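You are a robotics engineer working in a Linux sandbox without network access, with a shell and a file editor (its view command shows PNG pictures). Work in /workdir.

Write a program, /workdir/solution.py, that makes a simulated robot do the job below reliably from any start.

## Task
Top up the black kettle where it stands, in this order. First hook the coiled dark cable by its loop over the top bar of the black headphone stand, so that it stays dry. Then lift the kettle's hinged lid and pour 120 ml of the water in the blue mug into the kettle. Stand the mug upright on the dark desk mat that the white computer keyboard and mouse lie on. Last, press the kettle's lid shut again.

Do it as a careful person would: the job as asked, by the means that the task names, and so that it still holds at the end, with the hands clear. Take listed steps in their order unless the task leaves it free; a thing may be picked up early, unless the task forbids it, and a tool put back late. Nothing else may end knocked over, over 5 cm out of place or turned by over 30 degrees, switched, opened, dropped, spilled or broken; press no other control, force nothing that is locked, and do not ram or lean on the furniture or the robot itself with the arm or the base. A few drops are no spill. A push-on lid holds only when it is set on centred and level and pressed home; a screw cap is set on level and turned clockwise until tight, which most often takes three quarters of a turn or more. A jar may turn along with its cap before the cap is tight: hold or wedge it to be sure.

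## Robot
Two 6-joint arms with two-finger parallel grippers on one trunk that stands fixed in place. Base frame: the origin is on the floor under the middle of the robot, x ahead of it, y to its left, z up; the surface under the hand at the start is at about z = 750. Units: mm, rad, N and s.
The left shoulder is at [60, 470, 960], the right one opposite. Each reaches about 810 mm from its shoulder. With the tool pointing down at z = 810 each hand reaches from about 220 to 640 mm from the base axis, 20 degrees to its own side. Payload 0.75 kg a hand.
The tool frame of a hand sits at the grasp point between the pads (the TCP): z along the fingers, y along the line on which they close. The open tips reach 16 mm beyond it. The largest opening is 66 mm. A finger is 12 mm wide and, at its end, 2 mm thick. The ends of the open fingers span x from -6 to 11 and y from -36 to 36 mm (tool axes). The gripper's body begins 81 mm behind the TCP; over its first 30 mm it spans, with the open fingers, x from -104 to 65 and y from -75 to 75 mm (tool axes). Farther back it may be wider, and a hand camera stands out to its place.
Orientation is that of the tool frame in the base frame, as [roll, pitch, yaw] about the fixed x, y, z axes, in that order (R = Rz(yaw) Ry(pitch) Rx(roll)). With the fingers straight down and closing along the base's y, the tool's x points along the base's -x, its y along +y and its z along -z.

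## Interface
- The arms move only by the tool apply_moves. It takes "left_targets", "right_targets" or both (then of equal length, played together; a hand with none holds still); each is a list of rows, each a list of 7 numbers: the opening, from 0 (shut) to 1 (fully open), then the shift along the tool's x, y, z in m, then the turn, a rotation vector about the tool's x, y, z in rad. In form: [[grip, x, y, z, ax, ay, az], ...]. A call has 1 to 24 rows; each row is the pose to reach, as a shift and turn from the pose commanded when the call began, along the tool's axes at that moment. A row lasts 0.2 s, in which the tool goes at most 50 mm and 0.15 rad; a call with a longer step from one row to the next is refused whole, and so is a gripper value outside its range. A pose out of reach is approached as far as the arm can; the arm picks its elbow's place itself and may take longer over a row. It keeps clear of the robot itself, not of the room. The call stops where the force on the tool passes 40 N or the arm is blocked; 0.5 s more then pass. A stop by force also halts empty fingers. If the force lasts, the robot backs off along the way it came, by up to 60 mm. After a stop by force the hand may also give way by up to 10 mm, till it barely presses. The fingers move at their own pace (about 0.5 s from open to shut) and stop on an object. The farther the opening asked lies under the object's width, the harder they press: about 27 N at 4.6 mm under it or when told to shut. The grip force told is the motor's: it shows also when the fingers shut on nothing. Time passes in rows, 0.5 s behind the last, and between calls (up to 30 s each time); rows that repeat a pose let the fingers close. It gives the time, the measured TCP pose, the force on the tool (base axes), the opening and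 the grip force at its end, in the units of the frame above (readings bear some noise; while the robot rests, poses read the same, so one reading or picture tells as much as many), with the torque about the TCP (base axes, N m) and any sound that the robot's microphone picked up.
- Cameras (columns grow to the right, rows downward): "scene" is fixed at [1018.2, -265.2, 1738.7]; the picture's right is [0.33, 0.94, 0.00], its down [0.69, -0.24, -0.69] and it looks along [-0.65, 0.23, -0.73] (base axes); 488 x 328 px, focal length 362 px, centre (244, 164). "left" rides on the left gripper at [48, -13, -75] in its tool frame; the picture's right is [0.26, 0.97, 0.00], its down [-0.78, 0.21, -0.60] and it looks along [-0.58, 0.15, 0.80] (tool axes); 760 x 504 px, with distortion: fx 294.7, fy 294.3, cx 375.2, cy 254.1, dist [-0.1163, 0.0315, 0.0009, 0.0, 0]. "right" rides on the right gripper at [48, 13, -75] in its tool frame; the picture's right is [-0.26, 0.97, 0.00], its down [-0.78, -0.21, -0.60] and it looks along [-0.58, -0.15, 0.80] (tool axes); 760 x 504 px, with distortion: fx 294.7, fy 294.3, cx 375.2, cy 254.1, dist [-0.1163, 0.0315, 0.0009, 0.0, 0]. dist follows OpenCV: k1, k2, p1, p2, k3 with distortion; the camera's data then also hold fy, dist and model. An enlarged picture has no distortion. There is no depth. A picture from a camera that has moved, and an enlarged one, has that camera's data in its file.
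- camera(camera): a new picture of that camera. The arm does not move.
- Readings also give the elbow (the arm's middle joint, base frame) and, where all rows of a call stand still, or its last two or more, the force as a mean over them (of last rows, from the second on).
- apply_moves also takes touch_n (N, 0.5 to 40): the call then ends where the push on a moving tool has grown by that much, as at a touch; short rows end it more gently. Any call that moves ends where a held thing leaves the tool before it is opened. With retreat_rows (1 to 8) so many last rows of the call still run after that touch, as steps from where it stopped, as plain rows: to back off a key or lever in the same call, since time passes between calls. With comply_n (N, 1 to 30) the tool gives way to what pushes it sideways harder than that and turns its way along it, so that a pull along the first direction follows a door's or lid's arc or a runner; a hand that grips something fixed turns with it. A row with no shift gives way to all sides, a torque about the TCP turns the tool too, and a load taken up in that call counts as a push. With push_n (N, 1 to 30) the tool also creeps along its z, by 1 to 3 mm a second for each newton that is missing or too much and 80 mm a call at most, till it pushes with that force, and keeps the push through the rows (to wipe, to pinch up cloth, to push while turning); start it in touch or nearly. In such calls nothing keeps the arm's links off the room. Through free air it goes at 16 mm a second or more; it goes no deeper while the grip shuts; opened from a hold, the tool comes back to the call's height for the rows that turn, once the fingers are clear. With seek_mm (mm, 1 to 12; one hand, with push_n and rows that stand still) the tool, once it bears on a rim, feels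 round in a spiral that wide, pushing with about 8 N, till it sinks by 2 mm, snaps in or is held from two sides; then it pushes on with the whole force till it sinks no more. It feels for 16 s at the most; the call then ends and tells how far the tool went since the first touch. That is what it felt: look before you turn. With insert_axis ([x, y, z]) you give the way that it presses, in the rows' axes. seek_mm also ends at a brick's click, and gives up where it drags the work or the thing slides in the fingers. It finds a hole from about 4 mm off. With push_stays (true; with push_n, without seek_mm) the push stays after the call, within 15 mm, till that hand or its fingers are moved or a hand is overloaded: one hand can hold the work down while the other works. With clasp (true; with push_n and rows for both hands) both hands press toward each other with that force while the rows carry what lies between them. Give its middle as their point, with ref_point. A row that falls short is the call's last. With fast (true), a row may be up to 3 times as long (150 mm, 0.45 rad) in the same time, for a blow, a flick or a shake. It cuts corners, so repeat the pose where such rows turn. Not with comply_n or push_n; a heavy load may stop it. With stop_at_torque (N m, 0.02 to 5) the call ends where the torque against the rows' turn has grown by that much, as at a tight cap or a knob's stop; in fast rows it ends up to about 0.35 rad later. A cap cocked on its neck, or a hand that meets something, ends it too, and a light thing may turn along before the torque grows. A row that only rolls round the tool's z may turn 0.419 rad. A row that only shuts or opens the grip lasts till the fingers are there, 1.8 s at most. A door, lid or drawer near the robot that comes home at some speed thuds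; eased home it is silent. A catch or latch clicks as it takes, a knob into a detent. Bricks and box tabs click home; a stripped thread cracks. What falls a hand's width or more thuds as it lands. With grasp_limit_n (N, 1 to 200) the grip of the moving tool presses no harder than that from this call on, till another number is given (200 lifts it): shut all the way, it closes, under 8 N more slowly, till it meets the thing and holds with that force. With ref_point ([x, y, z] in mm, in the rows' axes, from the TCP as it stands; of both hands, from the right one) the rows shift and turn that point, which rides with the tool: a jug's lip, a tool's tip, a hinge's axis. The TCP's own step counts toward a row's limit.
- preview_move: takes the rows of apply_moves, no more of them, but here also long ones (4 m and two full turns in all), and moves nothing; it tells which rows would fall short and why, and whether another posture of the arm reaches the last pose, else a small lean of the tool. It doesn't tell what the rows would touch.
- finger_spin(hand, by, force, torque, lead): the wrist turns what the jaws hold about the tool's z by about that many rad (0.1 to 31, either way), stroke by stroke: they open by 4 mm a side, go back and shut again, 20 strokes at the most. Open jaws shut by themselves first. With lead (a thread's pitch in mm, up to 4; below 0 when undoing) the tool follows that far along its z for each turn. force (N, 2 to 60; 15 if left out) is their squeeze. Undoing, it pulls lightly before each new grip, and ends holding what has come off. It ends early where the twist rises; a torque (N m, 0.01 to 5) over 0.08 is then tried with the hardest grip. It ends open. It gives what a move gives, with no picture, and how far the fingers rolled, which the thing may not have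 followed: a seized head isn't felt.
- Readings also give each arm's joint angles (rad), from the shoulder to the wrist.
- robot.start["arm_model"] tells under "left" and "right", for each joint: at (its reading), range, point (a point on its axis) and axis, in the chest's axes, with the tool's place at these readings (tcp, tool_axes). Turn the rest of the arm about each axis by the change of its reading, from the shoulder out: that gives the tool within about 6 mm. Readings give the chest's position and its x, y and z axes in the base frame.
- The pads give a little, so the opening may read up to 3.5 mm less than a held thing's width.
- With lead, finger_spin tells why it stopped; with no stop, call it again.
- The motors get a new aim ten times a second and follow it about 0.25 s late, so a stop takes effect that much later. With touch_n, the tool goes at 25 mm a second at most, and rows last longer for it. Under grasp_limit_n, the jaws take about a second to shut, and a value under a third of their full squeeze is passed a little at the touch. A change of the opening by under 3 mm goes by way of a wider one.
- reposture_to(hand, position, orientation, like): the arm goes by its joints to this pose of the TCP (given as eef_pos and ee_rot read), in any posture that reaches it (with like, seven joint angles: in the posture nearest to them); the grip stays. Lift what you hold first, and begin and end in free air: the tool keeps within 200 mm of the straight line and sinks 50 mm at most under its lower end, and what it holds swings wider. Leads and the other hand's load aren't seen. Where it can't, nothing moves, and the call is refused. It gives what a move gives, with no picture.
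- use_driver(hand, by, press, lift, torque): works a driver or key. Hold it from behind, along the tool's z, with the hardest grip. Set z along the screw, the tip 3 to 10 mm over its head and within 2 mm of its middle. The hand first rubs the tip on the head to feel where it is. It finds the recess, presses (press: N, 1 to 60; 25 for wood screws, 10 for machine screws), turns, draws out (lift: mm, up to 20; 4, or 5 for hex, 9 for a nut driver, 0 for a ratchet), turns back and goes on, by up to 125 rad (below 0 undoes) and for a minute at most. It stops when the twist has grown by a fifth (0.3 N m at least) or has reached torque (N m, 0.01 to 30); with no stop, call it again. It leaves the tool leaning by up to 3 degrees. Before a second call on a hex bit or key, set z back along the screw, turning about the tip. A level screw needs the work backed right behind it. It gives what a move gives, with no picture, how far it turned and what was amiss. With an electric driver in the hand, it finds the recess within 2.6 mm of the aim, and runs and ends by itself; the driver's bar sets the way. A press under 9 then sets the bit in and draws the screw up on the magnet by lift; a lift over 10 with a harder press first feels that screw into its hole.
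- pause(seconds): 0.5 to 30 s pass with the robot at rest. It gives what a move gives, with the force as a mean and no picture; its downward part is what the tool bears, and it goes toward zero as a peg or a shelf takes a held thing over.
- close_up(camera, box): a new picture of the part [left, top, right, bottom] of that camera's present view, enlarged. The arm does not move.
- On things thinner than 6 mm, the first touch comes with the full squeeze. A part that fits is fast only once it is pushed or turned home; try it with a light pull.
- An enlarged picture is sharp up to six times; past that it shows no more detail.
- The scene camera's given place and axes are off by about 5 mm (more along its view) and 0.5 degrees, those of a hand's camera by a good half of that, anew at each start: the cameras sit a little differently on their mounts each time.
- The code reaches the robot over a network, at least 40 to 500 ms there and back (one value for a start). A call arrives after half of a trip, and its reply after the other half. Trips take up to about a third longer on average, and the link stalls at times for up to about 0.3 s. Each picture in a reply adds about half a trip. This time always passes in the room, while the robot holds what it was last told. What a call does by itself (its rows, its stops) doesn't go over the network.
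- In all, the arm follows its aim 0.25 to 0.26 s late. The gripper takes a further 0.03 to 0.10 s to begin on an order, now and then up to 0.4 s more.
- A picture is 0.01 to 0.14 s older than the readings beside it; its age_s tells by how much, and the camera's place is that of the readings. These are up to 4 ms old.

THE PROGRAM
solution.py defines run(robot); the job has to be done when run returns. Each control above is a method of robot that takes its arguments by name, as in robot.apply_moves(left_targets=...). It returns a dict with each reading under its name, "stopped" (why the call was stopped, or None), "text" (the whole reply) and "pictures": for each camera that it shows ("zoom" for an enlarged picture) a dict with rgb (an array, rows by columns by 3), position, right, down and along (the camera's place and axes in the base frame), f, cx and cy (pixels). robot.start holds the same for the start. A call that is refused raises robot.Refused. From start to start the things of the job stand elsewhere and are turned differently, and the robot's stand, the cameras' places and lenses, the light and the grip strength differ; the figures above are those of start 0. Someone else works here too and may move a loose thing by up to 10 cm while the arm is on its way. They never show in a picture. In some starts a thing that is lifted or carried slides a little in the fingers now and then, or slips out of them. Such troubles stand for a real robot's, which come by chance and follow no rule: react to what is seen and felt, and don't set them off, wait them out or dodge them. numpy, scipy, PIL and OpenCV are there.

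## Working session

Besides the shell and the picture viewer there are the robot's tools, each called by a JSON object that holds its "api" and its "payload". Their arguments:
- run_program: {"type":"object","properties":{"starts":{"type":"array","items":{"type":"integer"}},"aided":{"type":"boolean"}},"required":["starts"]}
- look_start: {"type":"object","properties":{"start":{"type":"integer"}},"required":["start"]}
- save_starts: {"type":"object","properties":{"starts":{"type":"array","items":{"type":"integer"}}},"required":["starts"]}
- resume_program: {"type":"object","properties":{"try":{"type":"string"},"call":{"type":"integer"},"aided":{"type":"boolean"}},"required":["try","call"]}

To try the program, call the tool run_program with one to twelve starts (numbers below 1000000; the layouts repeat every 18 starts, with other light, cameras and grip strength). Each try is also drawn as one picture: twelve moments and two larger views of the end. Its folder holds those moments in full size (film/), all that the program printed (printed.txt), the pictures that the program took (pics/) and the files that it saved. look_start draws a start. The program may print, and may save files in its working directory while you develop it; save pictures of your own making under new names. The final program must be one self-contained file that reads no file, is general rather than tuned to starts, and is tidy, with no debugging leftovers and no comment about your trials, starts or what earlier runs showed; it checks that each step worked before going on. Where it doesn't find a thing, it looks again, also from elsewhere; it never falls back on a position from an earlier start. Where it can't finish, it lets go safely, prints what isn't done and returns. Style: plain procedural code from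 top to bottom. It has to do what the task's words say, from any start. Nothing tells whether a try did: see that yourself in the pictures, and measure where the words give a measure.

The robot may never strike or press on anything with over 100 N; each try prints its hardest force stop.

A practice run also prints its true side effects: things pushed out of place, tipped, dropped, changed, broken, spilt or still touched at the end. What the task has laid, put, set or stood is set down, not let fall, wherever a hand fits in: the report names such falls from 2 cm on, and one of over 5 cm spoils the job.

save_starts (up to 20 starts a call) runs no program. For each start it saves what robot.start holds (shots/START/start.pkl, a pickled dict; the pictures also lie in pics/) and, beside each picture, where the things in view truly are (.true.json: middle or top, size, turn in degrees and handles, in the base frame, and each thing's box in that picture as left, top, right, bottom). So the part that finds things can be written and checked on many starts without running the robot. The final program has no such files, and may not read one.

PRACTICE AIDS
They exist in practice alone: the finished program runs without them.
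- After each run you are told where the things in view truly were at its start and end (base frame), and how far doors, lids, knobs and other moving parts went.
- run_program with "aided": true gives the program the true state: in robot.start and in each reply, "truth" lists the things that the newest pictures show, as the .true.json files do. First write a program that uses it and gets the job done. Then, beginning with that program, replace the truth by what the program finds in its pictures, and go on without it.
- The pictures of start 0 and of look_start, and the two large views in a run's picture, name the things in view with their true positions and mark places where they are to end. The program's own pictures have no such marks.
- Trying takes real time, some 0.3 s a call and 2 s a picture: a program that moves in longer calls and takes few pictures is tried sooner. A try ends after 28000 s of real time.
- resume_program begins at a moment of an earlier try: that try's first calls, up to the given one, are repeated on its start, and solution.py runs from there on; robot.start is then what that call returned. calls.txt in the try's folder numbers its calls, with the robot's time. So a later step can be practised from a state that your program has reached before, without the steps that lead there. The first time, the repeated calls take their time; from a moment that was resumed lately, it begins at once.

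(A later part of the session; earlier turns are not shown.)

```bash
cd /workdir/dev && cat p2_calib.py p3_things.py
```

```text
# ---------------------------------------------------------------- pictures

def take(w, camera, box=None):
    """A new view: the picture with its lens and the camera's true pose."""
    reply = w.robot.camera(camera=camera) if box is None else w.robot.close_up(camera=camera, box=box)
    picture = note(w, reply)["pictures"][camera if box is None else "zoom"]
    given = shift(picture["position"])
    given[:3, :3] = Rotation.from_matrix(np.column_stack([picture[k] for k in ("right", "down", "along")])).as_matrix()
    view = SimpleNamespace(camera=camera, rgb=picture["rgb"], given=given, f=picture["f"], cache={},
                           fy=picture.get("fy", picture["f"]), cx=picture["cx"] - 0.5, cy=picture["cy"] - 0.5,
                           dist=np.array(picture.get("dist", np.zeros(5))))
    if camera != "scene":
        arm = w.arms[camera]
        view.motors, view.width = arm.motors, arm.width
        view.on_tool = w.on_tool[camera]
    locate_view(w, view)
    return view


def locate_view(w, view):
    if view.camera == "scene":
        view.pose = view.given @ w.scene_error
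    else:
        arm = w.arms[view.camera]
        view.tool = true_tool(arm, view.motors, view.given @ inverse(view.on_tool), arm.offsets)
        view.pose = view.tool @ view.on_tool @ arm.mount


def project(view, points, pose=None):
    """Pixels of base points, and whether they lie in the picture."""
    pose = view.pose if pose is None else pose
    local = (points - pose[:3, 3]) @ pose[:3, :3]
    depth = np.maximum(local[..., 2], 1.0)
    x, y = local[..., 0] / depth, local[..., 1] / depth
    if view.dist.any():
        k1, k2, p1, p2, k3 = view.dist
        r2 = x * x + y * y
        scale = 1 + r2 * (k1 + r2 * (k2 + r2 * k3))
        x, y = (x * scale + 2 * p1 * x * y + p2 * (r2 + 2 * x * x), y * scale + p1 * (r2 + 2 * y * y) + 2 * p2 * x * y)
    u, v = view.cx + view.f * x, view.cy + view.fy * y
    height, width = view.rgb.shape[:2]
    return np.stack([u, v], -1), (depth > 1) & (u >= 0) & (v >= 0) & (u <= width - 1) & (v <= height - 1)


def rays_of(view, pixels):
    """Directions of pixels in the camera's axes."""
    lens = np.array([[view.f, 0, view.cx], [0, view.fy, view.cy], [0, 0, 1]])
    flat = cv2.undistortPointsIter(np.reshape(pixels, (-1, 1, 2)).astype(float), lens, view.dist, None, None,
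                                   (cv2.TERM_CRITERIA_COUNT, 20, 0))[:, 0]
    return np.column_stack([flat, np.ones(len(flat))])


def on_level(pose, rays, height):
    """Where a camera's rays meet a level plane."""
    way = rays @ pose[:3, :3].T
    return pose[:3, 3] + way * ((height - pose[2, 3]) / way[:, 2])[:, None]


def sample(image, pixels):
    flat = np.clip(pixels, -9, 9999).astype(np.float32).reshape(-1, 2)
    padded = np.pad(flat, ((0, -len(flat) % 512), (0, 0))).reshape(-1, 512, 2)
    values = cv2.remap(image, padded, None, cv2.INTER_LINEAR, borderMode=cv2.BORDER_REPLICATE)
    return values.reshape((-1,) + image.shape[2:])[:len(flat)].reshape(pixels.shape[:-1] + image.shape[2:])


def blur(image, sigma):
    return cv2.GaussianBlur(np.asarray(image, np.float32), (0, 0), sigma)


def zoom_on(w, camera, centre, radius):
    """An enlarged view of a ball around a base point; None if the camera doesn't see it."""
    whole = SimpleNamespace(**vars(w.whole[camera]))
    if camera != "scene":
        arm = w.arms[camera]
        whole.pose = tool_now(arm) @ w.on_tool[camera] @ arm.mount
    else:
        locate_view(w, whole)
    pixels, seen = project(whole, centre + radius * np.vstack([np.zeros(3), np.eye(3), -np.eye(3)]))
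    if not seen[0]:
        return None
    size = np.array(whole.rgb.shape[1::-1], float)
    half = size / 2 * np.clip(np.abs(pixels - pixels[0]).max() * 2 / size[1], 1 / 6, 1)
    middle = np.clip(pixels[0], half, size - half)
    return take(w, camera, np.r_[middle - half, middle + half].tolist())


# ---------------------------------------------------------------- the desk as a map, and calibration

CELL = 2.0
PLAN = np.stack(np.meshgrid(np.arange(60, 1000, CELL), np.arange(-950, 950, CELL), [DESK], indexing="ij"), -1)[:, :, 0]
MAT_THICKNESS, MAT_DEPTH = 3.0, 320.0


def from_above(views, pose=None):
    """The views laid on the desk's plane, and where they cover it."""
    total, count = 0, 0
    for view in views:
        pixels, seen = project(view, PLAN, pose)
        total = total + sample(view.rgb, pixels) * seen[..., None].astype(np.float32)
        count = count + seen
    return total / np.maximum(count, 1)[..., None], count > 0


def cell_of(points):
    return tuple(np.clip(np.round((points[..., k] - PLAN[0, 0, k]) / CELL).astype(int), 0, PLAN.shape[k] - 1) for k in (0, 1))


def band(image, known, fine, coarse):
    shade = np.log(image.mean(-1) + 3) * known
    return (blur(shade, fine) / (blur(known, fine) + 1e-6) - blur(shade, coarse) / (blur(known, coarse) + 1e-6)) * known


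def leather(image, known):
    """The faint pattern of the desk's cover, blanked wherever something else shows."""
    other = (np.abs(band(image, known, 1, 3)) > 0.06) | (image.mean(-1) > 170) | ~known
    plain = ~ndimage.maximum_filter(other, 7)
    return np.clip(band(image, plain, 1, 6), -0.1, 0.1).astype(np.float32), plain


def match_patches(pattern, plain, chart, reach, least):
    """Desk points of a view's patches, where the map has them, and how alike they are."""
    half, found = 16, []
    edge = half + reach
    usable = (ndimage.uniform_filter(plain * 1.0, 2 * half) > 0.7) & (ndimage.uniform_filter(chart[1] * 1.0, 2 * half) > 0.3)
    for i, j in product(range(edge, pattern.shape[0] - edge, 12), range(edge, pattern.shape[1] - edge, 12)):
        patch = pattern[i - half:i + half + 1, j - half:j + half + 1]
        if not usable[i, j] or patch.std() < 0.006:
            continue
        alike = cv2.matchTemplate(chart[0][i - edge:i + edge + 1, j - edge:j + edge + 1], patch, cv2.TM_CCORR_NORMED)
        _, best, _, (v, u) = cv2.minMaxLoc(alike)
        if best > least and min(u, v) > 0 and max(u, v) < 2 * reach:
            peak = [u + peak_offset(*alike[u - 1:u + 2, v]), v + peak_offset(*alike[u, v - 1:v + 2]), reach]
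            found.append(np.r_[PLAN[i, j], PLAN[i, j] + CELL * (np.array(peak) - reach), best])
    found = np.reshape(found, (-1, 7))
    return found[:, :3], found[:, 3:6], found[:, 6]


def peak_offset(before, at, after):
    return 0.5 * (before - after) / np.minimum(before - 2 * at + after, -1e-9)


def agreeing(eye, seen, mapped, alike):
    """The largest set of matches that one small turn of the camera explains."""
    a, b = unit(seen - eye), unit(mapped - eye)
    best = np.zeros(len(a), bool)
    for pair in np.random.default_rng(0).integers(len(a), size=(200, 2)):
        if np.linalg.norm(a[pair[0]] - a[pair[1]]) > 0.05:
            spin = Rotation.align_vectors(b[pair], a[pair])[0]
            fits = np.linalg.norm(spin.apply(a) - b, axis=1) < 0.02
            if spin.magnitude() < 0.2 and alike[fits].sum() > alike[best].sum():
                best = fits
    return best


def register(w, view, stages=((36, 0.5, 8), (8, 0.5, 3), (4, 0.6, 2))):
    """Matches a hand's view to the map: the camera's pose, its rays and their points on the map."""
    pose, x = view.pose, np.zeros(6)
    for reach, least, tolerance in stages:
        seen, mapped, alike = match_patches(*leather(*from_above([view], pose)), w.chart, reach, least)
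        keep = agreeing(pose[:3, 3], seen, mapped, alike) if reach > 20 and len(seen) else alike > 0
        if keep.sum() < 10:
            return None
        rays, mapped = placed(inverse(pose), seen[keep]), mapped[keep]

        def errors(x):
            return (on_level(view.pose @ twist(x), rays, DESK) - mapped)[:, :2].ravel()
        for outlier in (20 * tolerance if reach > 20 else tolerance, tolerance / 2):
            x = least_squares(errors, x, [0.1] * 3 + [30] * 3, outlier, 4)
        pose = view.pose @ twist(x)
    good = np.linalg.norm(errors(x).reshape(-1, 2), axis=1) < tolerance
    return (pose, rays[good], mapped[good]) if good.sum() >= 40 and good.mean() > 0.5 else None


def surface_height(w, points):
    if w.mat is None:
        return np.full(len(points), DESK)
    return DESK + MAT_THICKNESS * ((points - w.mat.edge) @ w.mat.inward > 0)


def calibrate(w):
    """Fits the joints' offsets and the three cameras' mounts to all matches; gives the misfit in mm."""
    spread = np.r_[[0.008] * 3, 4, 4, 7, np.tile(np.r_[np.array([0.5, 0.6, 0.6, 2.5, 2, 3]) * DEG, [0.005] * 3, 2.5, 2.5, 4], 2)]
    scene = w.whole["scene"].given
    sets = []
    for view, rays, mapped in w.matches:
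        pick = np.linspace(0, len(rays) - 1, min(len(rays), 70)).astype(int)
        sets.append((view, rays[pick], placed(inverse(scene), mapped[pick]), surface_height(w, mapped[pick])))

    def adopt(x):
        w.scene_error = twist(x[:6])
        for arm, part in zip(w.arms.values(), x[6:].reshape(2, 12)):
            arm.offsets, arm.mount = part[:6].copy(), twist(part[6:])

    def errors(x):
        adopt(x)
        out = []
        for view, rays, scene_rays, height in sets:
            locate_view(w, view)
            out.append((on_level(view.pose, rays, height) - on_level(scene @ w.scene_error, scene_rays, height))[:, :2])
        return np.concatenate(out).ravel() / 4
    x = least_squares(errors, least_squares(errors, np.zeros(30), spread, 100, 2), spread, 0.7, 4)
    misfit = 4 * np.median(np.abs(errors(x)))
    for view in w.views:
        locate_view(w, view)
    return misfit


def aimed(position, target, roll):
    """Tool poses at positions, pointing at targets; at roll 0 the camera is on the robot's side."""
    way = unit(np.asarray(target, float) - position)
    tilt = turn(unit(np.cross(-Z, way)), np.arccos(np.clip(-way[..., 2], -1, 1)))
    return shift(position) @ tilt @ turn(Z, roll) @ turn(Y, np.pi)


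def joint_line(a, b):
    return np.linspace(a, b, int(np.abs(b - a).max() / (2 * DEG)) + 2)


def rest_joints(arm):
    """Folded over the robot's own base, out of the scene camera's way."""
    inward = arm.side * 55 * DEG
    spot = arm.shoulder + 200 * heading(inward) + 200 * Z
    return joints_for(arm, aimed(spot, spot - Z, inward))[0]


# Right hand's place (x, y, z), the desk point that it aims at (x, y) and its roll in degrees; the left is its mirror image.
SURVEY = [((300, -200, 1110), (340, -200), 20), ((420, -200, 1110), (400, 0), 110), ((330, -120, 1110), (520, 0), -20),
          ((440, -340, 1110), (360, -260), -90), ((400, -520, 1110), (400, -350), 80), ((290, -400, 1110), (480, -400), 0)]
SURVEY_MORE = [((420, -250, 1100), (420, -100), 60), ((350, -250, 1100), (300, -50), -40), ((450, -380, 1100), (480, -200), 120)]


def survey(w):
    """Maps the desk with the scene camera, looks it over with both hands and calibrates them."""
    for arm in w.arms.values():
        anchor(w, arm)
        follow(w, arm, joint_line(joints_now(arm), rest_joints(arm)), 45)
    w.whole["scene"] = take(w, "scene")
    size = np.array(w.whole["scene"].rgb.shape[1::-1])
    pixels, seen = project(w.whole["scene"], PLAN[90:380:10, 125:-125:10])
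    for corner in product(range(3), range(3)):
        low, high = np.array(corner) * size * 0.32, (np.array(corner) * 0.32 + 0.36) * size
        if (seen & (pixels > low).all(-1) & (pixels < high).all(-1)).sum() > 10:
            w.views.append(take(w, "scene", np.r_[low, high].tolist()))
    w.chart = leather(*from_above(w.views))
    for arm in w.arms.values():
        mirror, matched = np.array([1, arm.side, 1]), 0
        for number, (spot, target, roll) in enumerate(SURVEY + SURVEY_MORE):
            if number >= len(SURVEY) and matched >= 5:
                break
            goal = joints_for(arm, aimed(mirror * spot, mirror * (*target, DESK), arm.side * roll * DEG))[0]
            follow(w, arm, joint_line(joints_now(arm), goal), 45)
            view = w.whole[arm.hand] = take(w, arm.hand)
            w.views.append(view)
            found = register(w, view)
            if found:
                w.matches.append((view, *found[1:]))
                matched += 1
        follow(w, arm, joint_line(joints_now(arm), rest_joints(arm)), 45)
        if matched < 3:
            raise RuntimeError(f"the {arm.hand} hand's pictures can't be matched to the desk")
    if calibrate(w) > 2.5:
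        raise RuntimeError("the arms can't be calibrated")


def make_world(robot):
    w = SimpleNamespace(robot=robot, arms={hand: make_arm(robot.start, hand) for hand in HANDS}, scene_error=np.eye(4),
                        on_tool={}, whole={}, views=[], matches=[], chart=None, mat=None, things={}, lid=0.0)
    note(w, robot.start)
    for hand, arm in w.arms.items():
        picture = robot.start["pictures"][hand]
        given = shift(picture["position"])
        given[:3, :3] = Rotation.from_matrix(np.column_stack([picture[k] for k in ("right", "down", "along")])).as_matrix()
        w.on_tool[hand] = inverse(arm.read) @ given
    return w


# ---------------------------------------------------------------- shapes of the things
# Each has its origin on the desk under its axis. Its x points to the kettle's or the mug's handle, to the
# tip of the stand's bar or to the cable's plugs.

def spaced(corners, step):
    """Points along a polyline and its directions there."""
    corners = np.array(corners, float)
    length = np.r_[0, np.cumsum(np.linalg.norm(np.diff(corners, axis=0), axis=1))]
    marks = (np.arange(int(length[-1] / step) + 1) + 0.5) * length[-1] / (int(length[-1] / step) + 1)
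    ahead, behind = (np.column_stack([np.interp(marks + d, length, c) for c in corners.T]) for d in (0.3, -0.3))
    return (ahead + behind) / 2, unit(ahead - behind)


def arc(radius, z, first=0, last=360):
    return radius * heading(np.linspace(first, last, 61) * DEG) + z * Z


def make_shape(edges=(), rods=(), cones=(), circles=(), step=6.0):
    """edges: polylines; rods: (polyline, radius); cones: (x, lower z, its radius, upper z, its radius)."""
    lines = [spaced(edge, step) for edge in edges]
    tubes = [np.column_stack([*spaced(line, step)]) for line, _ in rods]
    tubes = [np.column_stack([t, np.tile([radius, 0], (len(t), 1))]) for t, (_, radius) in zip(tubes, rods)]
    for x, z0, r0, z1, r1 in cones:
        if z1 - z0 > 25:
            at, way = spaced([(x, 0, z0), (x, 0, z1)], step)
            tubes.append(np.column_stack([at, way, np.interp(at[:, 2], (z0, z1), (r0, r1)), np.full(len(at), (r1 - r0) / (z1 - z0))]))
    points, tubes = np.vstack([p for p, _ in lines]), np.vstack(tubes + [np.zeros((0, 8))])
    extent = np.vstack([points, tubes[:, :3]])
    middle = (extent.min(0) + extent.max(0)) / 2
    return SimpleNamespace(
        points=points, ways=np.vstack([d for _, d in lines]), cones=cones, circles=circles, tubes=tubes,
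        middle=middle, size=np.linalg.norm(extent - middle, axis=1).max() + 25,
        rods=[(np.array(a, float), np.array(b, float), r) for line, r in rods for a, b in zip(line, line[1:])])
< truncated lines 310-412 >
...t(view, base)
    seen &= ~behind_fingers(view, base)
    for other, at in blockers:
        seen &= ~behind_cones(other, placed(inverse(at), base), placed(inverse(at), eye)[0])
    along = unit(project(view, placed(pose, points + 0.5 * ways))[0] - pixels)
    return points[seen], pixels[seen], along[seen][:, ::-1] * [-1, 1]


# ---------------------------------------------------------------- finding the things

def tensor(rgb, sigma):
    """Strength and doubled direction of the colour edges of a picture."""
    shade = blur(np.log(rgb.astype(np.float32) + 8), sigma)
    gx, gy = (cv2.Sobel(shade, cv2.CV_32F, *order, scale=1 / 8) for order in ((1, 0), (0, 1)))
    return np.dstack([(gx * gx + gy * gy).mean(-1), (gx * gx - gy * gy).mean(-1), (2 * gx * gy).mean(-1)])


def edges_of(view):
    if "edges" not in view.cache:
        view.cache["edges"] = tensor(view.rgb, 0.9)
    return view.cache["edges"]


def lined_up(edges, normals):
    """From -1 to 1: how well clear edges have these normals."""
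    nx, ny = normals[..., 0], normals[..., 1]
    return (edges[..., 1] * (nx * nx - ny * ny) + edges[..., 2] * 2 * nx * ny) / (edges[..., 0] + 0.014 ** 2)


def support(views, parts, blockers=(), slack=1.0):
    """Share of the outlines of (shape, pose) parts that the views show as edges, give or take `slack` mm."""
    total, count = 0.0, 0
    for view, (shape, pose) in product(views, parts):
        points, pixels, normals = visible_outline(view, shape, pose, blockers)
        if len(points):
            size = slack * view.f / np.linalg.norm(placed(pose, points) - view.pose[:3, 3], axis=1)
            across = pixels[:, None] + (size[:, None] * np.linspace(-1, 1, 5))[..., None] * normals[:, None]
            total += (np.maximum(lined_up(sample(edges_of(view), across), normals[:, None]), 0) ** 3).max(1).sum()
            count += len(points)
    return total / (count + 30)


def edge_matches(view, shape, pose, reach, blockers):
    """Outline points with the likeliest edge within `reach` mm: points, edge pixels, normals, mm for a pixel."""
    points, pixels, normals = visible_outline(view, shape, pose, blockers)
    if not len(points):
        return points, pixels, normals, np.zeros(0)
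    size = np.linalg.norm(placed(pose, points) - view.pose[:3, 3], axis=1) / view.f
    steps = np.linspace(-1, 1, 2 * int(np.clip(reach / np.median(size), 4, 40)) + 1)
    offsets = np.maximum(reach / size, 2.5)[:, None] * steps
    edges = sample(edges_of(view), pixels[:, None] + offsets[..., None] * normals[:, None])
    strength = np.sqrt(edges[..., 0])
    worth = np.maximum(lined_up(edges, normals[:, None]), 0) ** 3 * strength ** 0.4 * np.exp(-steps ** 2)
    worth[:, 1:-1] *= (strength[:, 1:-1] >= strength[:, :-2]) & (strength[:, 1:-1] >= strength[:, 2:])
    rows, best = np.arange(len(points)), worth[:, 1:-1].argmax(1) + 1
    fine = peak_offset(strength[rows, best - 1], strength[rows, best], strength[rows, best + 1]).clip(-1, 1)
    found = pixels + (offsets[rows, best] + fine * (offsets[:, 1] - offsets[:, 0]))[:, None] * normals
    keep = worth[rows, best] > 0.015
    return points[keep], found[keep], normals[keep], size[keep]


GLAZE = 37.9   # radius of the line on the rim where the white inside meets the blue outside


def mug_edges(eye):
    """Edges of the mug's blue that an eye sees, in its own axes: points, directions, and the ways out of the blue."""
    out = heading(np.arange(0, 360, 3) * DEG)
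    edges = [(GLAZE * out + (MUG_HEIGHT - 0.7) * Z, np.cross(Z, out), Z - out)] * int(eye[2] > MUG_HEIGHT + 15)
    far = np.hypot(*eye[:2])
    if far > 1.5 * MUG_RADIUS:
        front = out[out @ eye > 1.2 * MUG_RADIUS]
        edges.append(((MUG_RADIUS - 1.5) * front + 3.5 * Z, np.cross(Z, front), front - Z))
        heights = np.arange(8, MUG_HEIGHT - 6, 2.0)[:, None]
        for side in heading(np.arctan2(eye[1], eye[0]) + np.array([-1, 1]) * np.arccos(MUG_RADIUS / far)):
            edges.append(((MUG_RADIUS - 1.2 + 0.016 * heights) * side + heights * Z, np.ones_like(heights) * Z, np.ones_like(heights) * side))
    return [np.vstack([edge[k] for edge in edges] + [np.zeros((0, 3))]) for k in range(3)]


def blue_of(view):
    if "blue" not in view.cache:
        colour = blur(view.rgb, 0.8)
        view.cache["blue"] = (colour[..., 2] - colour[..., 0]) / (blur(colour.mean(-1), 12) + 12)
    return view.cache["blue"]


def blue_matches(view, shape, pose, reach, blockers):
    """Like edge_matches, for the borders of the mug's blue."""
    points, ways, outward = mug_edges(placed(inverse(pose), view.pose[None, :3, 3])[0])
    pixels, seen = project(view, placed(pose, points))
    normals = unit(project(view, placed(pose, points + 0.5 * ways))[0] - pixels)[:, ::-1] * [-1, 1]
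    normals *= np.sign((normals * (project(view, placed(pose, points + 0.5 * outward))[0] - pixels)).sum(1, keepdims=True))
    size = np.linalg.norm(placed(pose, points) - view.pose[:3, 3], axis=1) / view.f
    steps = np.linspace(-1, 1, 121)
    offsets = np.maximum(reach / size, 5)[:, None] * steps
    across = pixels[:, None] + offsets[..., None] * normals[:, None]
    inside, outside = (sample(blue_of(view), across + d * normals[:, None]) for d in (-1.5, 1.5))
    fall = (inside - outside) * (inside > 0.03)
    rows, best = np.arange(len(points)), (fall * np.exp(-0.7 * steps ** 2)).argmax(1)
    keep = seen & (fall[rows, best] > 0.12)
    return points[keep], across[rows, best][keep], normals[keep], size[keep]


def fit_outline(views, parts_at, spread, reaches, blockers=(), matcher=edge_matches):
    """The unknowns x for which the (shape, pose) parts of parts_at(x) lie on the views' edges."""
    x = np.zeros(len(spread))
    for reach in reaches:
        found = [(view, k, *matcher(view, shape, pose, reach, blockers))
                 for view, (k, (shape, pose)) in product(views, enumerate(parts_at(x)))]

        def errors(x):
            parts = parts_at(x)
            return np.concatenate([((project(view, placed(parts[k][1], points))[0] - pixels) * normals).sum(1) * size / 2
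                                   for view, k, points, pixels, normals, size in found])
        x = least_squares(errors, x, spread, reach / 8, 3)
    return x


def parts_of(w, name, pose):
    parts = [(SHAPES[name], pose)]
    return parts + [(LID, lid_pose(pose, w.lid))] if name == "kettle" else parts


def blockers_for(w, name):
    return [(SHAPES[other], pose) for other, pose in w.things.items() if other != name and other in ("kettle", "mug")]


def fit_standing(w, name, views, pose, reaches, spread=(20, 20, 0.01, 0.4)):
    """Fits the place and the turn of a thing that stands upright."""
    def moved(x):
        return shift(x[:3]) @ pose @ turn(Z, x[3])
    return moved(fit_outline(views, lambda x: parts_of(w, name, moved(x)), spread, reaches, blockers_for(w, name)))


def fit_rim(view, mug, reaches, tilt=0.15):
    """Fits the mug's place and tilt to the borders of its blue; also gives the share of the rim that shows."""
    def moved(x):
        return mug @ shift(0, 0, 85) @ twist(np.r_[x[:2], 0, x[2:]]) @ shift(0, 0, -85)
    pose = moved(fit_outline([view], lambda x: [(MUG, moved(x))], [tilt, tilt, 10, 10, 10], reaches, matcher=blue_matches))
    points, pixels, normals, size = blue_matches(view, MUG, pose, 1.5, ())
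    miss = ((project(view, placed(pose, points))[0] - pixels) * normals).sum(1) * size
    return pose, np.sum((np.abs(miss) < 0.7) & (points[:, 2] > MUG_HEIGHT - 1)) / 120


def circle_votes(views, circles, grid):
    """For each point of a desk grid, how clearly the views show level circles around it."""
    votes = 0
    for radius, z in circles:
        span = np.arange(-int(radius / CELL) - 4, int(radius / CELL) + 5) * CELL
        dy, dx = np.meshgrid(span, span, indexing="ij")
        band = np.exp(-0.5 * ((np.hypot(dx, dy) - radius) / 2.0) ** 2) / (dx ** 2 + dy ** 2 + 1)
        field, cover = 0, 0
        for view in views:
            pixels, seen = project(view, grid + z * Z)
            if seen.any():
                edges = tensor(sample(view.rgb, pixels), 0.7)
                seen = ndimage.minimum_filter(seen, 5)
                field = field + edges[..., 1:] * (seen / (edges[..., 0] + 0.02 ** 2))[..., None]
                cover = cover + seen
        if np.any(cover):
            total = (band * (dx ** 2 + dy ** 2)).sum()
            votes = votes + (cv2.filter2D(field[..., 0], -1, band * (dx ** 2 - dy ** 2) / total)
                             + cv2.filter2D(field[..., 1], -1, band * 2 * dx * dy / total)) / np.sqrt(blur(cover, radius / CELL / 2) + 1)
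    return votes + np.zeros(grid.shape[:2])


def blueness(views, pose):
    """Share of the mug's side that shows blue, in the view where it is greatest."""
    best = 0.0
    for view in views:
        facing = np.arctan2(*(view.pose[:3, 3] - pose[:3, 3])[1::-1])
        side = pose[:3, 3] + np.vstack([MUG_RADIUS * heading(facing + np.linspace(-0.7, 0.7, 5)) + z * Z for z in (30, 50, 70)])
        pixels, seen = project(view, side)
        colour = sample(view.rgb, pixels).astype(float)
        best = max(best, np.mean(seen & (colour[:, 2] > 1.3 * colour[:, 0] + 3)))
    return best


def search(w, name, views, near=None, within=140):
    """The likeliest pose of a standing thing in the views and its support; near: only around this point."""
    grid = PLAN[60:320, 100:-100]
    if near is not None:
        i, j = cell_of(near)
        cells = int((within + 90) / CELL)
        grid = PLAN[max(i - cells, 0):i + cells, max(j - cells, 0):j + cells]
    votes = circle_votes(views, SHAPES[name].circles, grid)
    peaks = (votes == ndimage.maximum_filter(votes, 9)) & (votes > 0)
    if near is not None:
        peaks &= np.linalg.norm((grid - near)[..., :2], axis=-1) < within
    spots = grid[peaks][np.argsort(-votes[peaks])]
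    if name == "mug":
        spots = [spot for spot in spots[:12] if blueness(views, shift(spot)) > 0.3]
    blockers, best = blockers_for(w, name), (None, 0.0)
    for spot in spots[:3]:
        seeing = [view for view in views if project(view, spot + np.outer([0, 100, 200], Z))[1].any()]
        seeing = sorted(seeing, key=lambda view: np.linalg.norm(view.pose[:3, 3] - spot) / view.f)[:8]
        turns = shift(spot) @ turn(Z, np.arange(0, 360, 8) * DEG)
        worth = np.array([support(seeing, parts_of(w, name, pose), blockers, 4) for pose in turns])
        tops = np.flatnonzero(worth == ndimage.maximum_filter(worth, 5, mode="wrap"))
        for k in tops[np.argsort(-worth[tops])][:2]:
            pose = fit_standing(w, name, seeing, turns[k], (7, 4, 2.5))
            best = max(best, (pose, support(seeing, parts_of(w, name, pose), blockers, 1.5)), key=lambda b: b[1])
        if best[1] > 0.6:
            break
    return best


def find_mat(w):
    """The mat shows as a long, thin, dark line with the white keyboard behind it; also maps how far the things on it are."""
    maps, ridge, cover = [], 0, 0
    for view in w.views:
        if view.camera != "scene":
            image, seen = from_above([view])
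            seen &= ~behind_fingers(view, PLAN.reshape(-1, 3)).reshape(seen.shape)
            maps.append(np.ma.array(image.mean(-1), mask=~seen)[::2, ::2])
            shade = np.log(image.mean(-1) + 3)
            before, behind = np.roll(shade, 2, 0), np.roll(shade, -2, 0)
            even = ndimage.minimum_filter(seen, 7) & (np.abs(before - behind) < 0.2) & (before < np.log(170))
            ridge, cover = ridge + even * np.clip(np.minimum(before, behind) - shade, 0, 0.15), cover + even
    ridge = blur(ridge / (cover + 1), 0.6)
    yaw, depth = np.meshgrid(np.arange(-15, 15, 0.2) * DEG, np.arange(380, 720, 1.0))
    along = np.arange(-500, 700, 4.0)
    best = np.argmax([ridge[cell_of(d * X + along[:, None] * heading(row + np.pi / 2)[:, None])].mean(-1)
                      for row, d in zip(yaw, depth[:, 0])])
    inward, edge = heading(yaw.flat[best]), depth.flat[best] * X + DESK * Z
    line = ndimage.median_filter(ridge[cell_of(edge + along[:, None] * np.cross(Z, inward))], 21)
    shown = along[line > max(0.5 * np.percentile(line, 75), 0.012)]
    shade = np.ma.median(np.ma.stack(maps), 0).filled(255).repeat(2, 0).repeat(2, 1)
    inside = (PLAN - edge) @ inward
    white = (blur(shade, 1.5) > 2 * np.median(shade[(np.abs(inside) < 100) & (np.abs(PLAN[..., 1]) < 500)])) & (inside > 0)
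    if len(shown) < 100 or white[(inside < MAT_DEPTH) & (PLAN[..., 1] > shown.min())].sum() < 2000:
        return None
    return SimpleNamespace(edge=edge, inward=inward, ends=(shown.min(), shown.max()),
                           clutter=CELL * ndimage.distance_transform_edt(~white & (inside < MAT_DEPTH)))


DEBUG = []
def water_level(view, mug, loose):
    """Height of the water in the mug's middle, and the share of its edge that shows; the mug's place may be `loose` mm off."""
    colour = np.log(blur(view.rgb, 0.8) + 5)
    out = heading(np.arange(0, 360, 2) * DEG)
    ring = MUG_BORE * (out - (out @ mug[2, :3] / mug[2, 2])[:, None] * Z)
    eye = placed(inverse(mug), view.pose[None, :3, 3])[0]

    def matches(view, shape, pose, reach, blockers):
        """Like edge_matches, for the line inside which the wall loses red without growing brighter."""
        wall = placed(inverse(mug) @ pose, ring)
        mouth = wall + (MUG_HEIGHT - wall[:, 2:]) / (eye[2] - wall[:, 2:]) * (eye - wall)
        pixels, seen = project(view, placed(pose, ring))
        normals = unit(np.roll(pixels, 1, 0) - np.roll(pixels, -1, 0))[:, ::-1] * [-1, 1]
        normals *= np.sign((normals * (pixels - pixels.mean(0))).sum())
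        size = np.linalg.norm(wall - eye, axis=1) / view.f
        steps = np.linspace(-1, 1, 101)
        across = pixels[:, None] + (reach * steps / size[:, None])[..., None] * normals[:, None]
        inside, outside = (sample(colour, across + side * max(0.45 / size.mean(), 1.3) * normals[:, None]) for side in (-1, 1))
        change = ndimage.uniform_filter1d(outside - inside, 3, 0, mode="wrap")
        fall = (change[..., 0] - change[..., 1:].mean(-1)) * (change[..., 1] > -0.1)
        rows, best = np.arange(len(ring)), (fall * np.exp(-0.3 * steps ** 2)).argmax(1)
        keep = (seen & ~behind_fingers(view, placed(pose, ring)) & (np.hypot(*mouth.T[:2]) < MUG_BORE - 2)
                & (fall[rows, best] > 0.025))
        return ring[keep], across[rows, best][keep], normals[keep], size[keep]
    found = []
    for guess in range(12, 80, 8):
        x = guess * Z + fit_outline([view], lambda x: [(MUG, mug @ shift(guess * Z + x))], [loose, loose, 30], (4, 3, 2, 1, 1), matcher=matches)
        points, pixels, normals, size = matches(view, MUG, mug @ shift(x), 1.5, ())
        miss = ((project(view, placed(mug @ shift(x), points))[0] - pixels) * normals).sum(1) * size
        found.append((x[2], np.sum(np.abs(miss) < 0.3) / len(ring)))
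        DEBUG.append((found[-1][1], x))
    return max(found, key=lambda f: f[1])
```

```bash
cd /workdir/dev && sed -n 30,140p p3_things.py
```

```text
    return SimpleNamespace(
        points=points, ways=np.vstack([d for _, d in lines]), cones=cones, circles=circles, tubes=tubes,
        middle=middle, size=np.linalg.norm(extent - middle, axis=1).max() + 25,
        rods=[(np.array(a, float), np.array(b, float), r) for line, r in rods for a, b in zip(line, line[1:])])


MUG_RADIUS, MUG_HEIGHT, MUG_BORE, MUG_FLOOR = 39.0, 95.0, 34.3, 6.0
MUG = make_shape(
    edges=[arc(MUG_RADIUS - 1.2, MUG_HEIGHT - 0.4), arc(MUG_RADIUS - 1, 1)], cones=[(0, 0, MUG_RADIUS, MUG_HEIGHT - 1, MUG_RADIUS)],
    rods=[([(41, y, 76), (50, y, 80), (60, y, 76), (68, y, 66), (71, y, 54), (68, y, 40), (60, y, 27), (50, y, 20), (41, y, 16)], 4)
          for y in (-3, 3)],
    circles=[(MUG_RADIUS - 1.2, MUG_HEIGHT)], step=4.0)

RIM, RIM_RADIUS, HINGE, KNOB, LID_OPEN = 196.0, 59.0, np.array([62.0, 0, 199]), np.array([-13.0, 0, 221]), 82 * DEG
SPOUT = [(-30, 51, RIM), (-46, 35, RIM), (-60, 19, RIM), (-72, 8, RIM), (-77, 0, RIM)]
KETTLE = make_shape(
    edges=[arc(RIM_RADIUS, RIM, -120, 120), SPOUT, SPOUT * np.array([1, -1, 1]), arc(77, 4)],
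    cones=[(0, 0, 78, RIM - 2, RIM_RADIUS), (-45, 170, 20, RIM - 2, 30)],
    rods=[([(66, 0, 174), (100, 0, 173), (117, 0, 166), (126, 0, 150), (129, 0, 70), (122, 0, 52), (105, 0, 43), (78, 0, 42)], 11.5),
          ([(40, -69, 22), (55, -95, 22)], 8)],
    circles=[(RIM_RADIUS, RIM), (77, 4)])
LID = make_shape(
    edges=[arc(57.5, 200, -133, 133), [(-39, -41, 200), (-39, 41, 200)], arc(11, KNOB[2]) + KNOB[0] * X],
    cones=[(9, 198, 48, 204, 46), (KNOB[0], 205, 5, 225, 11)], step=4.0)

BAR, BAR_RADIUS, POST, BEND, TIP = 262.0, 8.0, -36.0, 52.0, np.array([66.0, 0, 272])
STAND = make_shape(
    edges=[arc(65, 8)], cones=[(0, 0, 65, 8, 65)], circles=[(65, 8)],
    rods=[([(POST, 0, 12), (POST, 0, BAR - 8)], 6.5), ([(POST + 4, 0, BAR), (BEND, 0, BAR), TIP], BAR_RADIUS)], step=5.0)

COIL, COIL_HALF, COIL_Z = 29.5, 5.0, 6.0
CABLE = make_shape(
    edges=[[(53, y, 6), (85, y, 5)] for y in (17.5, 6.5, -8.5, -15.5)] + [[(86, 7, 5), (86, 17, 5)], [(86, -9, 5), (86, -15, 5)]],
    rods=[([tuple(p) for p in arc(COIL, COIL_Z)[::3]], COIL_HALF), ([(36, 15, 4), (42, 12, 4), (52, 12, 4)], 1.3),
          ([(35, -15, 4), (42, -12, 4), (52, -12, 4)], 1.3)],
    circles=[(COIL - COIL_HALF, COIL_Z), (COIL + COIL_HALF, COIL_Z)], step=3.0)
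SHAPES = {"kettle": KETTLE, "mug": MUG, "stand": STAND, "cable": CABLE, "lid": LID}


def lid_pose(kettle, angle):
    return kettle @ shift(HINGE) @ turn(Y, angle) @ shift(-HINGE)


def distance_to(shape, points):
    """Signed distance of points, in a shape's own axes, from its solids."""
    nearest = np.full(points.shape[:-1], 1e4)
    for x, z0, r0, z1, r1 in shape.cones:
        z = points[..., 2]
        side = np.hypot(points[..., 0] - x, points[..., 1]) - np.interp(z, (z0, z1), (r0, r1))
        end = np.maximum(z0 - z, z - z1)
        nearest = np.minimum(nearest, np.where((side > 0) & (end > 0), np.hypot(side, end), np.maximum(side, end)))
    for a, b, radius in shape.rods:
        along = np.clip((points - a) @ (b - a) / ((b - a) @ (b - a)), 0, 1)
        nearest = np.minimum(nearest, np.linalg.norm(points - a - along[..., None] * (b - a), axis=-1) - radius)
    return nearest


def behind_cones(shape, points, eye):
    """Whether a shape's thick parts hide points from an eye, all in its own axes."""
    steps = np.array([3, 6, 10, 15, 22, 30, 45, 60, 80, 100, 125, 150, 180, 220, 260, 300, 350.0])
    steps = np.minimum(steps, np.linalg.norm(eye - points, axis=1)[:, None])
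    along = points[:, None] + steps[..., None] * unit(eye - points)[:, None]
    return (distance_to(SimpleNamespace(cones=shape.cones, rods=()), along) < -1.0).any(1)


# A finger as two convex solids: faces (a, b, c, d) with a x + b y + c z + d < 0 inside, and y counted outward from its pad.
FINGER_SOLIDS = np.array([[[0, -1, -0.075, 1.2], [0, 1, 0.39, -8.2], [0, 0, 1, -16], [-1, 0, 0.33, -10.3], [1, 0.38, 0.33, -13], [0, 0, -1, -49]],
                          [[0, -1, -0.075, 1.2], [0, 1, 0, -26], [0, 0, 1, 45], [-1, 0, 0, -30], [1, 0, 0, -24], [0, 0, -1, -72]]])


def behind_fingers(view, points):
    hidden = np.zeros(len(points), bool)
    if view.camera == "scene":
        return hidden
    local = placed(inverse(view.tool), np.vstack([view.pose[:3, 3], points]))
    for side, faces in product((-1, 1), FINGER_SOLIDS):
        outside = (local * [1, side, 1] - view.width / 2 * Y) @ faces[:, :3].T + faces[:, 3] - 2.0
        slope = outside[1:] - outside[0]
        cross = -outside[0] / np.where(np.abs(slope) < 1e-9, 1e-9, slope)
        hidden |= np.where(slope < 0, cross, 0).max(1) < np.where(slope >= 0, cross, 1).min(1).clip(max=1)
    return hidden


def outline(shape, eye):
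    """Points and directions of the edges that a shape shows to an eye, in its own axes."""
    at, way, radius, slope = shape.tubes[:, :3], shape.tubes[:, 3:6], shape.tubes[:, 6], shape.tubes[:, 7]
    height = ((eye - at) * way).sum(1)
    toward = eye - at - height[:, None] * way
    cosine = (radius + slope * height) / np.maximum(np.linalg.norm(toward, axis=1), 1e-6)
    keep = (np.abs(cosine) < 0.95) & (np.abs(height) < 8 * np.linalg.norm(toward, axis=1))
    points, ways = [shape.points], [shape.ways]
    for side in (-1, 1):
        sine = side * np.sqrt(1 - np.minimum(cosine ** 2, 1))
        out = cosine[:, None] * unit(toward) + sine[:, None] * np.cross(way, unit(toward))
        points.append((at + radius[:, None] * out)[keep])
        ways.append((way + slope[:, None] * out)[keep])
    points, ways = np.vstack(points), np.vstack(ways)
    shown = ~behind_cones(shape, points, eye)
    return points[shown], ways[shown]


def visible_outline(view, shape, pose, blockers=()):
    """The outline's points in view: in the shape's axes, as pixels, and the edge's normal there."""
    eye = view.pose[None, :3, 3]
    points, ways = outline(shape, placed(inverse(pose), eye)[0])
    base = placed(pose, points)
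    pixels, seen = project(view, base)
    seen &= ~behind_fingers(view, base)
    for other, at in blockers:
        seen &= ~behind_cones(other, placed(inverse(at), base), placed(inverse(at), eye)[0])
    along = unit(project(view, placed(pose, points + 0.5 * ways))[0] - pixels)
```

```bash
cd /workdir/dev && cat p4_plan.py p5_look.py
```

```text
# ---------------------------------------------------------------- keeping clear
# Arms and what they hold are sets of balls: rows of x, y, z and radius.

FINGER = np.array([(x, 1.2 - 0.075 * z + r, z, r) for z in (14, 9, 2, -8, -21, -37, -56) for r in [3.5 - 0.157 * z]
                   for x in np.linspace(0.33 * z - 10.3 + r, 15.5 - 0.47 * z - r, 3)])
PALM = np.array([(x, y, -83, 16) for x in (-11, 16) for y in (-61, -37, -12, 12, 37, 61)]
                + [(50, y, -80, 19) for y in (-18, 18)] + [(-5, 0, z, 41) for z in (-120, -160, -200)]
                + [(-85, y, z, 27) for y in (-10, 10) for z in (-108, -128)] + [(-50, 0, -135, 28)], float)
LOADS = {"mug": np.array([(0, 0, z, 40) for z in (35, 55, 68)] + [(*p, 9) for p in spaced(arc(32, 88), 16)[0]]
                         + [(*p, 9) for p in spaced(arc(32, 8), 16)[0]] + [(*a, 8) for a, _, _ in MUG.rods]),
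         "cable": np.array([(*p, 6) for p in spaced(arc(COIL, COIL_Z), 9)[0]]
                           + [(x, y, 6, 7) for x in (44, 56, 68, 80) for y in (-12, 12)])}
PLATFORM = np.array([182, 842])   # the front and the top of the robot's stand


def finger_balls(width):
    one = FINGER + [0, width / 2, 0, 0]
    return np.vstack([one, one * [1, -1, 1, 1]])


def carried(pose, balls):
    at = placed(pose, balls[:, :3])
    return np.concatenate([at, np.broadcast_to(balls[:, 3:], at.shape[:-1] + (1,))], -1)


def arm_balls(arm, q):
    """Balls of the hand's body, the forearm and the upper arm."""
    shoulder, elbow, _, tool = links(arm, q)
    return np.concatenate([carried(tool, PALM), carried(elbow, np.array([(0, 0, z, 38.0) for z in range(0, 300, 45)])),
                           carried(shoulder, np.array([(0, 0, z, 42.0) for z in (170, 235)]))], -2)


def obstacles(w, lid=None):
    """The things in the room by name, as (shape, pose)."""
    held = [arm.load.name for arm in w.arms.values() if arm.load]
    found = {name: (SHAPES[name], pose) for name, pose in w.things.items() if name not in held}
    if "kettle" in found:
        found["lid"] = (LID, lid_pose(w.things["kettle"], w.lid if lid is None else lid))
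    return found


def room_left(w, arm, balls, skip=()):
    """Least distance, over the last but one axis, of balls from everything that isn't skipped."""
    at, radius = balls[..., :3], balls[..., 3]
    over = np.stack([at[..., 0] - PLATFORM[0], at[..., 2] - PLATFORM[1]], -1)
    free = np.minimum(np.linalg.norm(over.clip(min=0), axis=-1), np.hypot(at[..., 0] + 60, at[..., 1]) - 90)
    if "desk" not in skip:
        free = np.minimum(free, at[..., 2] - DESK)
    if w.mat is not None:
        free = np.minimum(free, np.maximum(w.mat.clutter[cell_of(at)], at[..., 2] - DESK - 45))
    for other in w.arms.values():
        free = np.minimum(free, np.linalg.norm(at - other.shoulder + 30 * Z, axis=-1) - 85)
        if other is not arm:
            _, elbow, _, tool = links(other, joints_now(other))
            bulk = [carried(tool, np.array([(0, 0, -30, 70.0), (-20, 0, -120, 105)])),
                    carried(elbow, np.array([(0, 0, z, 55.0) for z in (0, 80, 160, 240)]))]
            if other.load:
                bulk.append(carried(tool @ other.load.pose, np.array([(10, 0, 45, 80.0)])))
            for *centre, size in np.vstack(bulk):
                free = np.minimum(free, np.linalg.norm(at - centre, axis=-1) - size)
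    for name, (shape, pose) in obstacles(w).items():
        if name not in skip:
            local = placed(inverse(pose), at)
            near = np.linalg.norm(local - shape.middle, axis=-1) < shape.size + radius + 50
            free[near] = np.minimum(free[near], distance_to(shape, local[near]))
    return np.minimum((free - radius).min(-1), 50)


def clearance(w, arm, q, width=None, touched=(), load=None, skip=()):
    """Room around the arm; the fingers and the load may meet what is `touched`, and nothing minds what is skipped."""
    tool, load = tool_at(arm, q), load or arm.load
    front = carried(tool, finger_balls(arm.opening if width is None else width))
    if load:
        front = np.concatenate([front, carried(tool @ load.pose, LOADS[load.name])], -2)
        skip = (*skip, load.name)
    return np.minimum(room_left(w, arm, front, (*touched, *skip)), room_left(w, arm, arm_balls(arm, q), skip))


def joint_path(arm, poses):
    """Joint angles along rows of poses, and the least room that each row leaves the joints (below 0: no way)."""
    q, room = joints_for(arm, poses)
    jump = np.abs(np.diff(q, axis=-2)).max((-1, -2))
    return q, np.where(jump < 1.0, room.min(-1), -1)


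def tilt_of(pose):
    return np.arccos(np.clip(pose[..., 2, 2], -1, 1))


def mug_tilt(arm, q):
    if arm.load and arm.load.name == "mug":
        return tilt_of(tool_at(arm, q) @ arm.load.pose)
    return np.zeros(q.shape[:-1])


def righted(mug, share=1.0):
    """The mug's pose with a share of its tilt taken out, turning about the middle of its rim."""
    top = mug[:3, 3] + MUG_HEIGHT * mug[:3, 2]
    return shift(top) @ turn(unit(np.cross(mug[:3, 2], Z)), share * tilt_of(mug)) @ shift(-top) @ mug


def route(w, arm, goal, margin=25.0):
    """A joint path through free air to a goal: straight if that is clear, else by two random trees."""
    start = joints_now(arm)
    ends = np.array([start, goal])
    end_room, end_joints, end_tilt = clearance(w, arm, ends), joint_room(arm, ends), mug_tilt(arm, ends)

    def clear(path):
        away = np.abs(path[:, None] - ends).max(-1)
        return ((joint_room(arm, path) >= np.minimum(0, (end_joints - 0.01 + 0.1 * away).min(1))).all()
                and (mug_tilt(arm, path) <= np.maximum(12 * DEG, (end_tilt + 0.01 - 0.25 * away).max(1))).all()
                and (clearance(w, arm, path) >= np.minimum(margin, (end_room - 1 + 40 * away).min(1))).all())
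    if clear(joint_line(start, goal)):
        return joint_line(start, goal)
    random, trees = np.random.default_rng(0), [[(start, None)], [(goal, None)]]

    def nearest(tree, q):
        return min(tree, key=lambda node: np.abs((node[0] - q) * [3, 3, 2, 1, 1, 0.5]).sum())
    for count in range(1500):
        ours, theirs = trees[count % 2], trees[1 - count % 2]
        aim = start + random.random() * (goal - start) + random.normal(size=6) * [0.4, 0.5, 0.5, 0.6, 0.6, 0.6]
        node = nearest(ours, aim)
        q = node[0] + (aim - node[0]) * min(1, random.uniform(0.1, 0.6) / np.abs(aim - node[0]).max())
        if mug_tilt(arm, q) > 8 * DEG:
            mug = tool_at(arm, q) @ arm.load.pose
            q = joints_for(arm, righted(mug, random.uniform(0.2, 1)) @ inverse(arm.load.pose))[0]
        if not clear(joint_line(node[0], q)):
            continue
        ours.append((q, node))
        meeting = nearest(theirs, q)
        if clear(joint_line(q, meeting[0])):
            way = []
            for node in (ours[-1], meeting)[::1 - 2 * (count % 2)]:
                way.reverse()
                while node:
                    way.append(node[0])
                    node = node[1]
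            path, at = [], 0
            while at < len(way) - 1:
                ahead = next(k for k in range(len(way) - 1, at, -1) if k == at + 1 or clear(joint_line(way[at], way[k])))
                path.append(joint_line(way[at], way[ahead]))
                at = ahead
            return np.vstack(path)
    return None


def travel(w, arm, goal, pace=45.0):
    """Goes through free air to a joint goal; tells whether it got there."""
    path = route(w, arm, goal)
    if path is None:
        path = route(w, arm, goal, 12.0)
    return path is not None and not follow(w, arm, path, pace)


def glide(w, arm, poses, pace=15.0, **options):
    """Takes the tool along straight lines through poses; tells why it didn't get there, if so."""
    poses = [tool_now(arm), *np.reshape(poses, (-1, 4, 4))]
    dense = np.vstack([between(a, b, int(max(np.multiply(gap(a, b), (0.2, 30)))) + 2)[1:] for a, b in zip(poses, poses[1:])])
    q, room = joints_for(arm, dense)
    if room.min() < -3.5 * DEG or np.abs(np.diff(np.vstack([joints_now(arm), q]), axis=0)).max() > 0.7:
        return "out of reach"
    return follow(w, arm, q, pace, **options)


# ---------------------------------------------------------------- choosing poses, and looking again

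def grid(*axes):
    """All combinations of angles given in degrees."""
    return [part.ravel() * DEG for part in np.meshgrid(*axes, indexing="ij")]


def ranked(worth, count):
    """Indices of the best few that are possible at all."""
    best = np.argsort(-worth)[:count]
    return best[np.isfinite(worth[best])]


def ease(room, enough):
    """A cost for too little room: 0 with enough of it, -1 with none, and impossible below that."""
    return np.where(room > 0, -(1 - np.minimum(room / enough, 1)) ** 2, -np.inf)


SURE = 0.27   # the support from which a thing counts as seen


def nearest_arm(w, name):
    return min(w.arms.values(), key=lambda arm: np.linalg.norm(arm.shoulder - w.things[name][:3, 3]))


def rest(w, arm):
    if not (travel(w, arm, rest_joints(arm)) or travel(w, arm, rest_joints(arm))):
        raise RuntimeError(f"the {arm.hand} arm finds no way back")


def watch(w, arm, target, distance, elevations=(50, 65, 80), bearings=range(0, 360, 30)):
    """A view of a target by the hand's camera from one of these directions; None if the arm can't get there."""
    bearing, elevation, roll = grid(bearings, elevations, np.arange(0, 360, 30))
    toward = np.cos(elevation)[:, None] * heading(bearing) + np.sin(elevation)[:, None] * Z
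    way = unit(distance * Z - w.on_tool[arm.hand][:3, 3])
    askew = shift(0, 0, distance) @ turn(unit(np.cross(way, Z)), np.arccos(way[2])) @ shift(0, 0, -distance)
    q, room = joints_for(arm, aimed(target + distance * toward, target, roll) @ askew)
    sight = target + np.linspace(0.5, 1, 4)[:, None] * distance * toward[:, None]
    blocked = distance_to(KETTLE, placed(inverse(w.things["kettle"]), sight)).min(-1) < 25 if "kettle" in w.things else 0
    worth = ease(room, 15 * DEG) + ease(clearance(w, arm, q) - 15, 25) - 0.15 * np.abs(q - joints_now(arm)).max(-1) - blocked
    for k in ranked(worth, 3):
        if travel(w, arm, q[k], 20 if arm.load else 45):
            return take(w, arm.hand)
    return None


def confirm(w, name, view):
    """Fits a thing anew to a close view; tells whether it is still about where it was."""
    pose = fit_standing(w, name, [view], w.things[name], (7, 4, 2.5, 1.5), (8, 8, 2, 0.1))
    seen = support([view], parts_of(w, name, pose), blockers_for(w, name), 1.5) > SURE
    if name == "mug":
        rim, share = fit_rim(view, pose, (5, 3, 1.5), 0.002)
        pose[:3, 3], seen = rim[:3, 3], share > 0.2
    if seen:
        w.things[name] = pose
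    return seen


def look_for(w, arm, name):
    """Finds a thing near where it was last: from where the hand is, and then from other sides."""
    near = w.things[name][:3, 3]
    middle = near + SHAPES[name].middle[2] * Z
    for bearings in (None, range(0, 360, 30), (60, 90, 120), (240, 270, 300), (150, 180, 210, 330, 0, 30)):
        view = take(w, arm.hand) if bearings is None else watch(w, arm, middle, 150 + SHAPES[name].size, bearings=bearings)
        if view:
            pose, share = search(w, name, [view], near)
            if share > SURE + 0.05:
                w.things[name] = pose
                return
    raise RuntimeError(f"the {name} can't be found")


def find_things(w):
    """Finds the mat and the things in the survey, and takes further views while anything is missing."""
    spots = [(x, y, DESK + 60) for x in (330, 520) for y in (-380, 280, -120, 60)]
    while True:
        if w.mat is None:
            w.mat = find_mat(w)
            if w.mat:
                calibrate(w)
        for name in ("kettle", "mug", "stand", "cable"):
            if name not in w.things:
                pose, share = search(w, name, w.views)
                if share > SURE:
                    w.things[name] = pose
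        missing = [name for name in ("kettle", "mug", "stand", "cable") if name not in w.things] + ["mat"] * (w.mat is None)
        if not missing:
            return
        if not spots:
            raise RuntimeError("can't find the " + " or the ".join(missing))
        for spot in (spots.pop(0), spots.pop(0)):
            arm = w.arms["left" if spot[1] > 0 else "right"]
            goal = joints_for(arm, aimed(np.array([spot[0] - 60, 0.7 * spot[1] - 110 * arm.side, 1100]), spot, 0.0))[0]
            if not follow(w, arm, joint_line(joints_now(arm), goal), 45):
                w.views.append(take(w, arm.hand))
            follow(w, arm, joint_line(joints_now(arm), rest_joints(arm)), 45)


def close_in(w, arm, name, stages):
    """Takes the hand through poses given in a thing's axes, looking before each whether the thing is still there."""
    if not travel(w, arm, joints_for(arm, w.things[name] @ stages[0])[0]):
        return False
    way = []
    for number, stage in enumerate(stages[1:], 2):
        way.append(tool_now(arm))
        if (not confirm(w, name, take(w, arm.hand))
                or glide(w, arm, w.things[name] @ stage, 10, learn=number < len(stages))
                or gap(tool_now(arm), w.things[name] @ stage)[0] > 9):
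            glide(w, arm, way[::-1], 12, learn=False)
            return False
    return True
```

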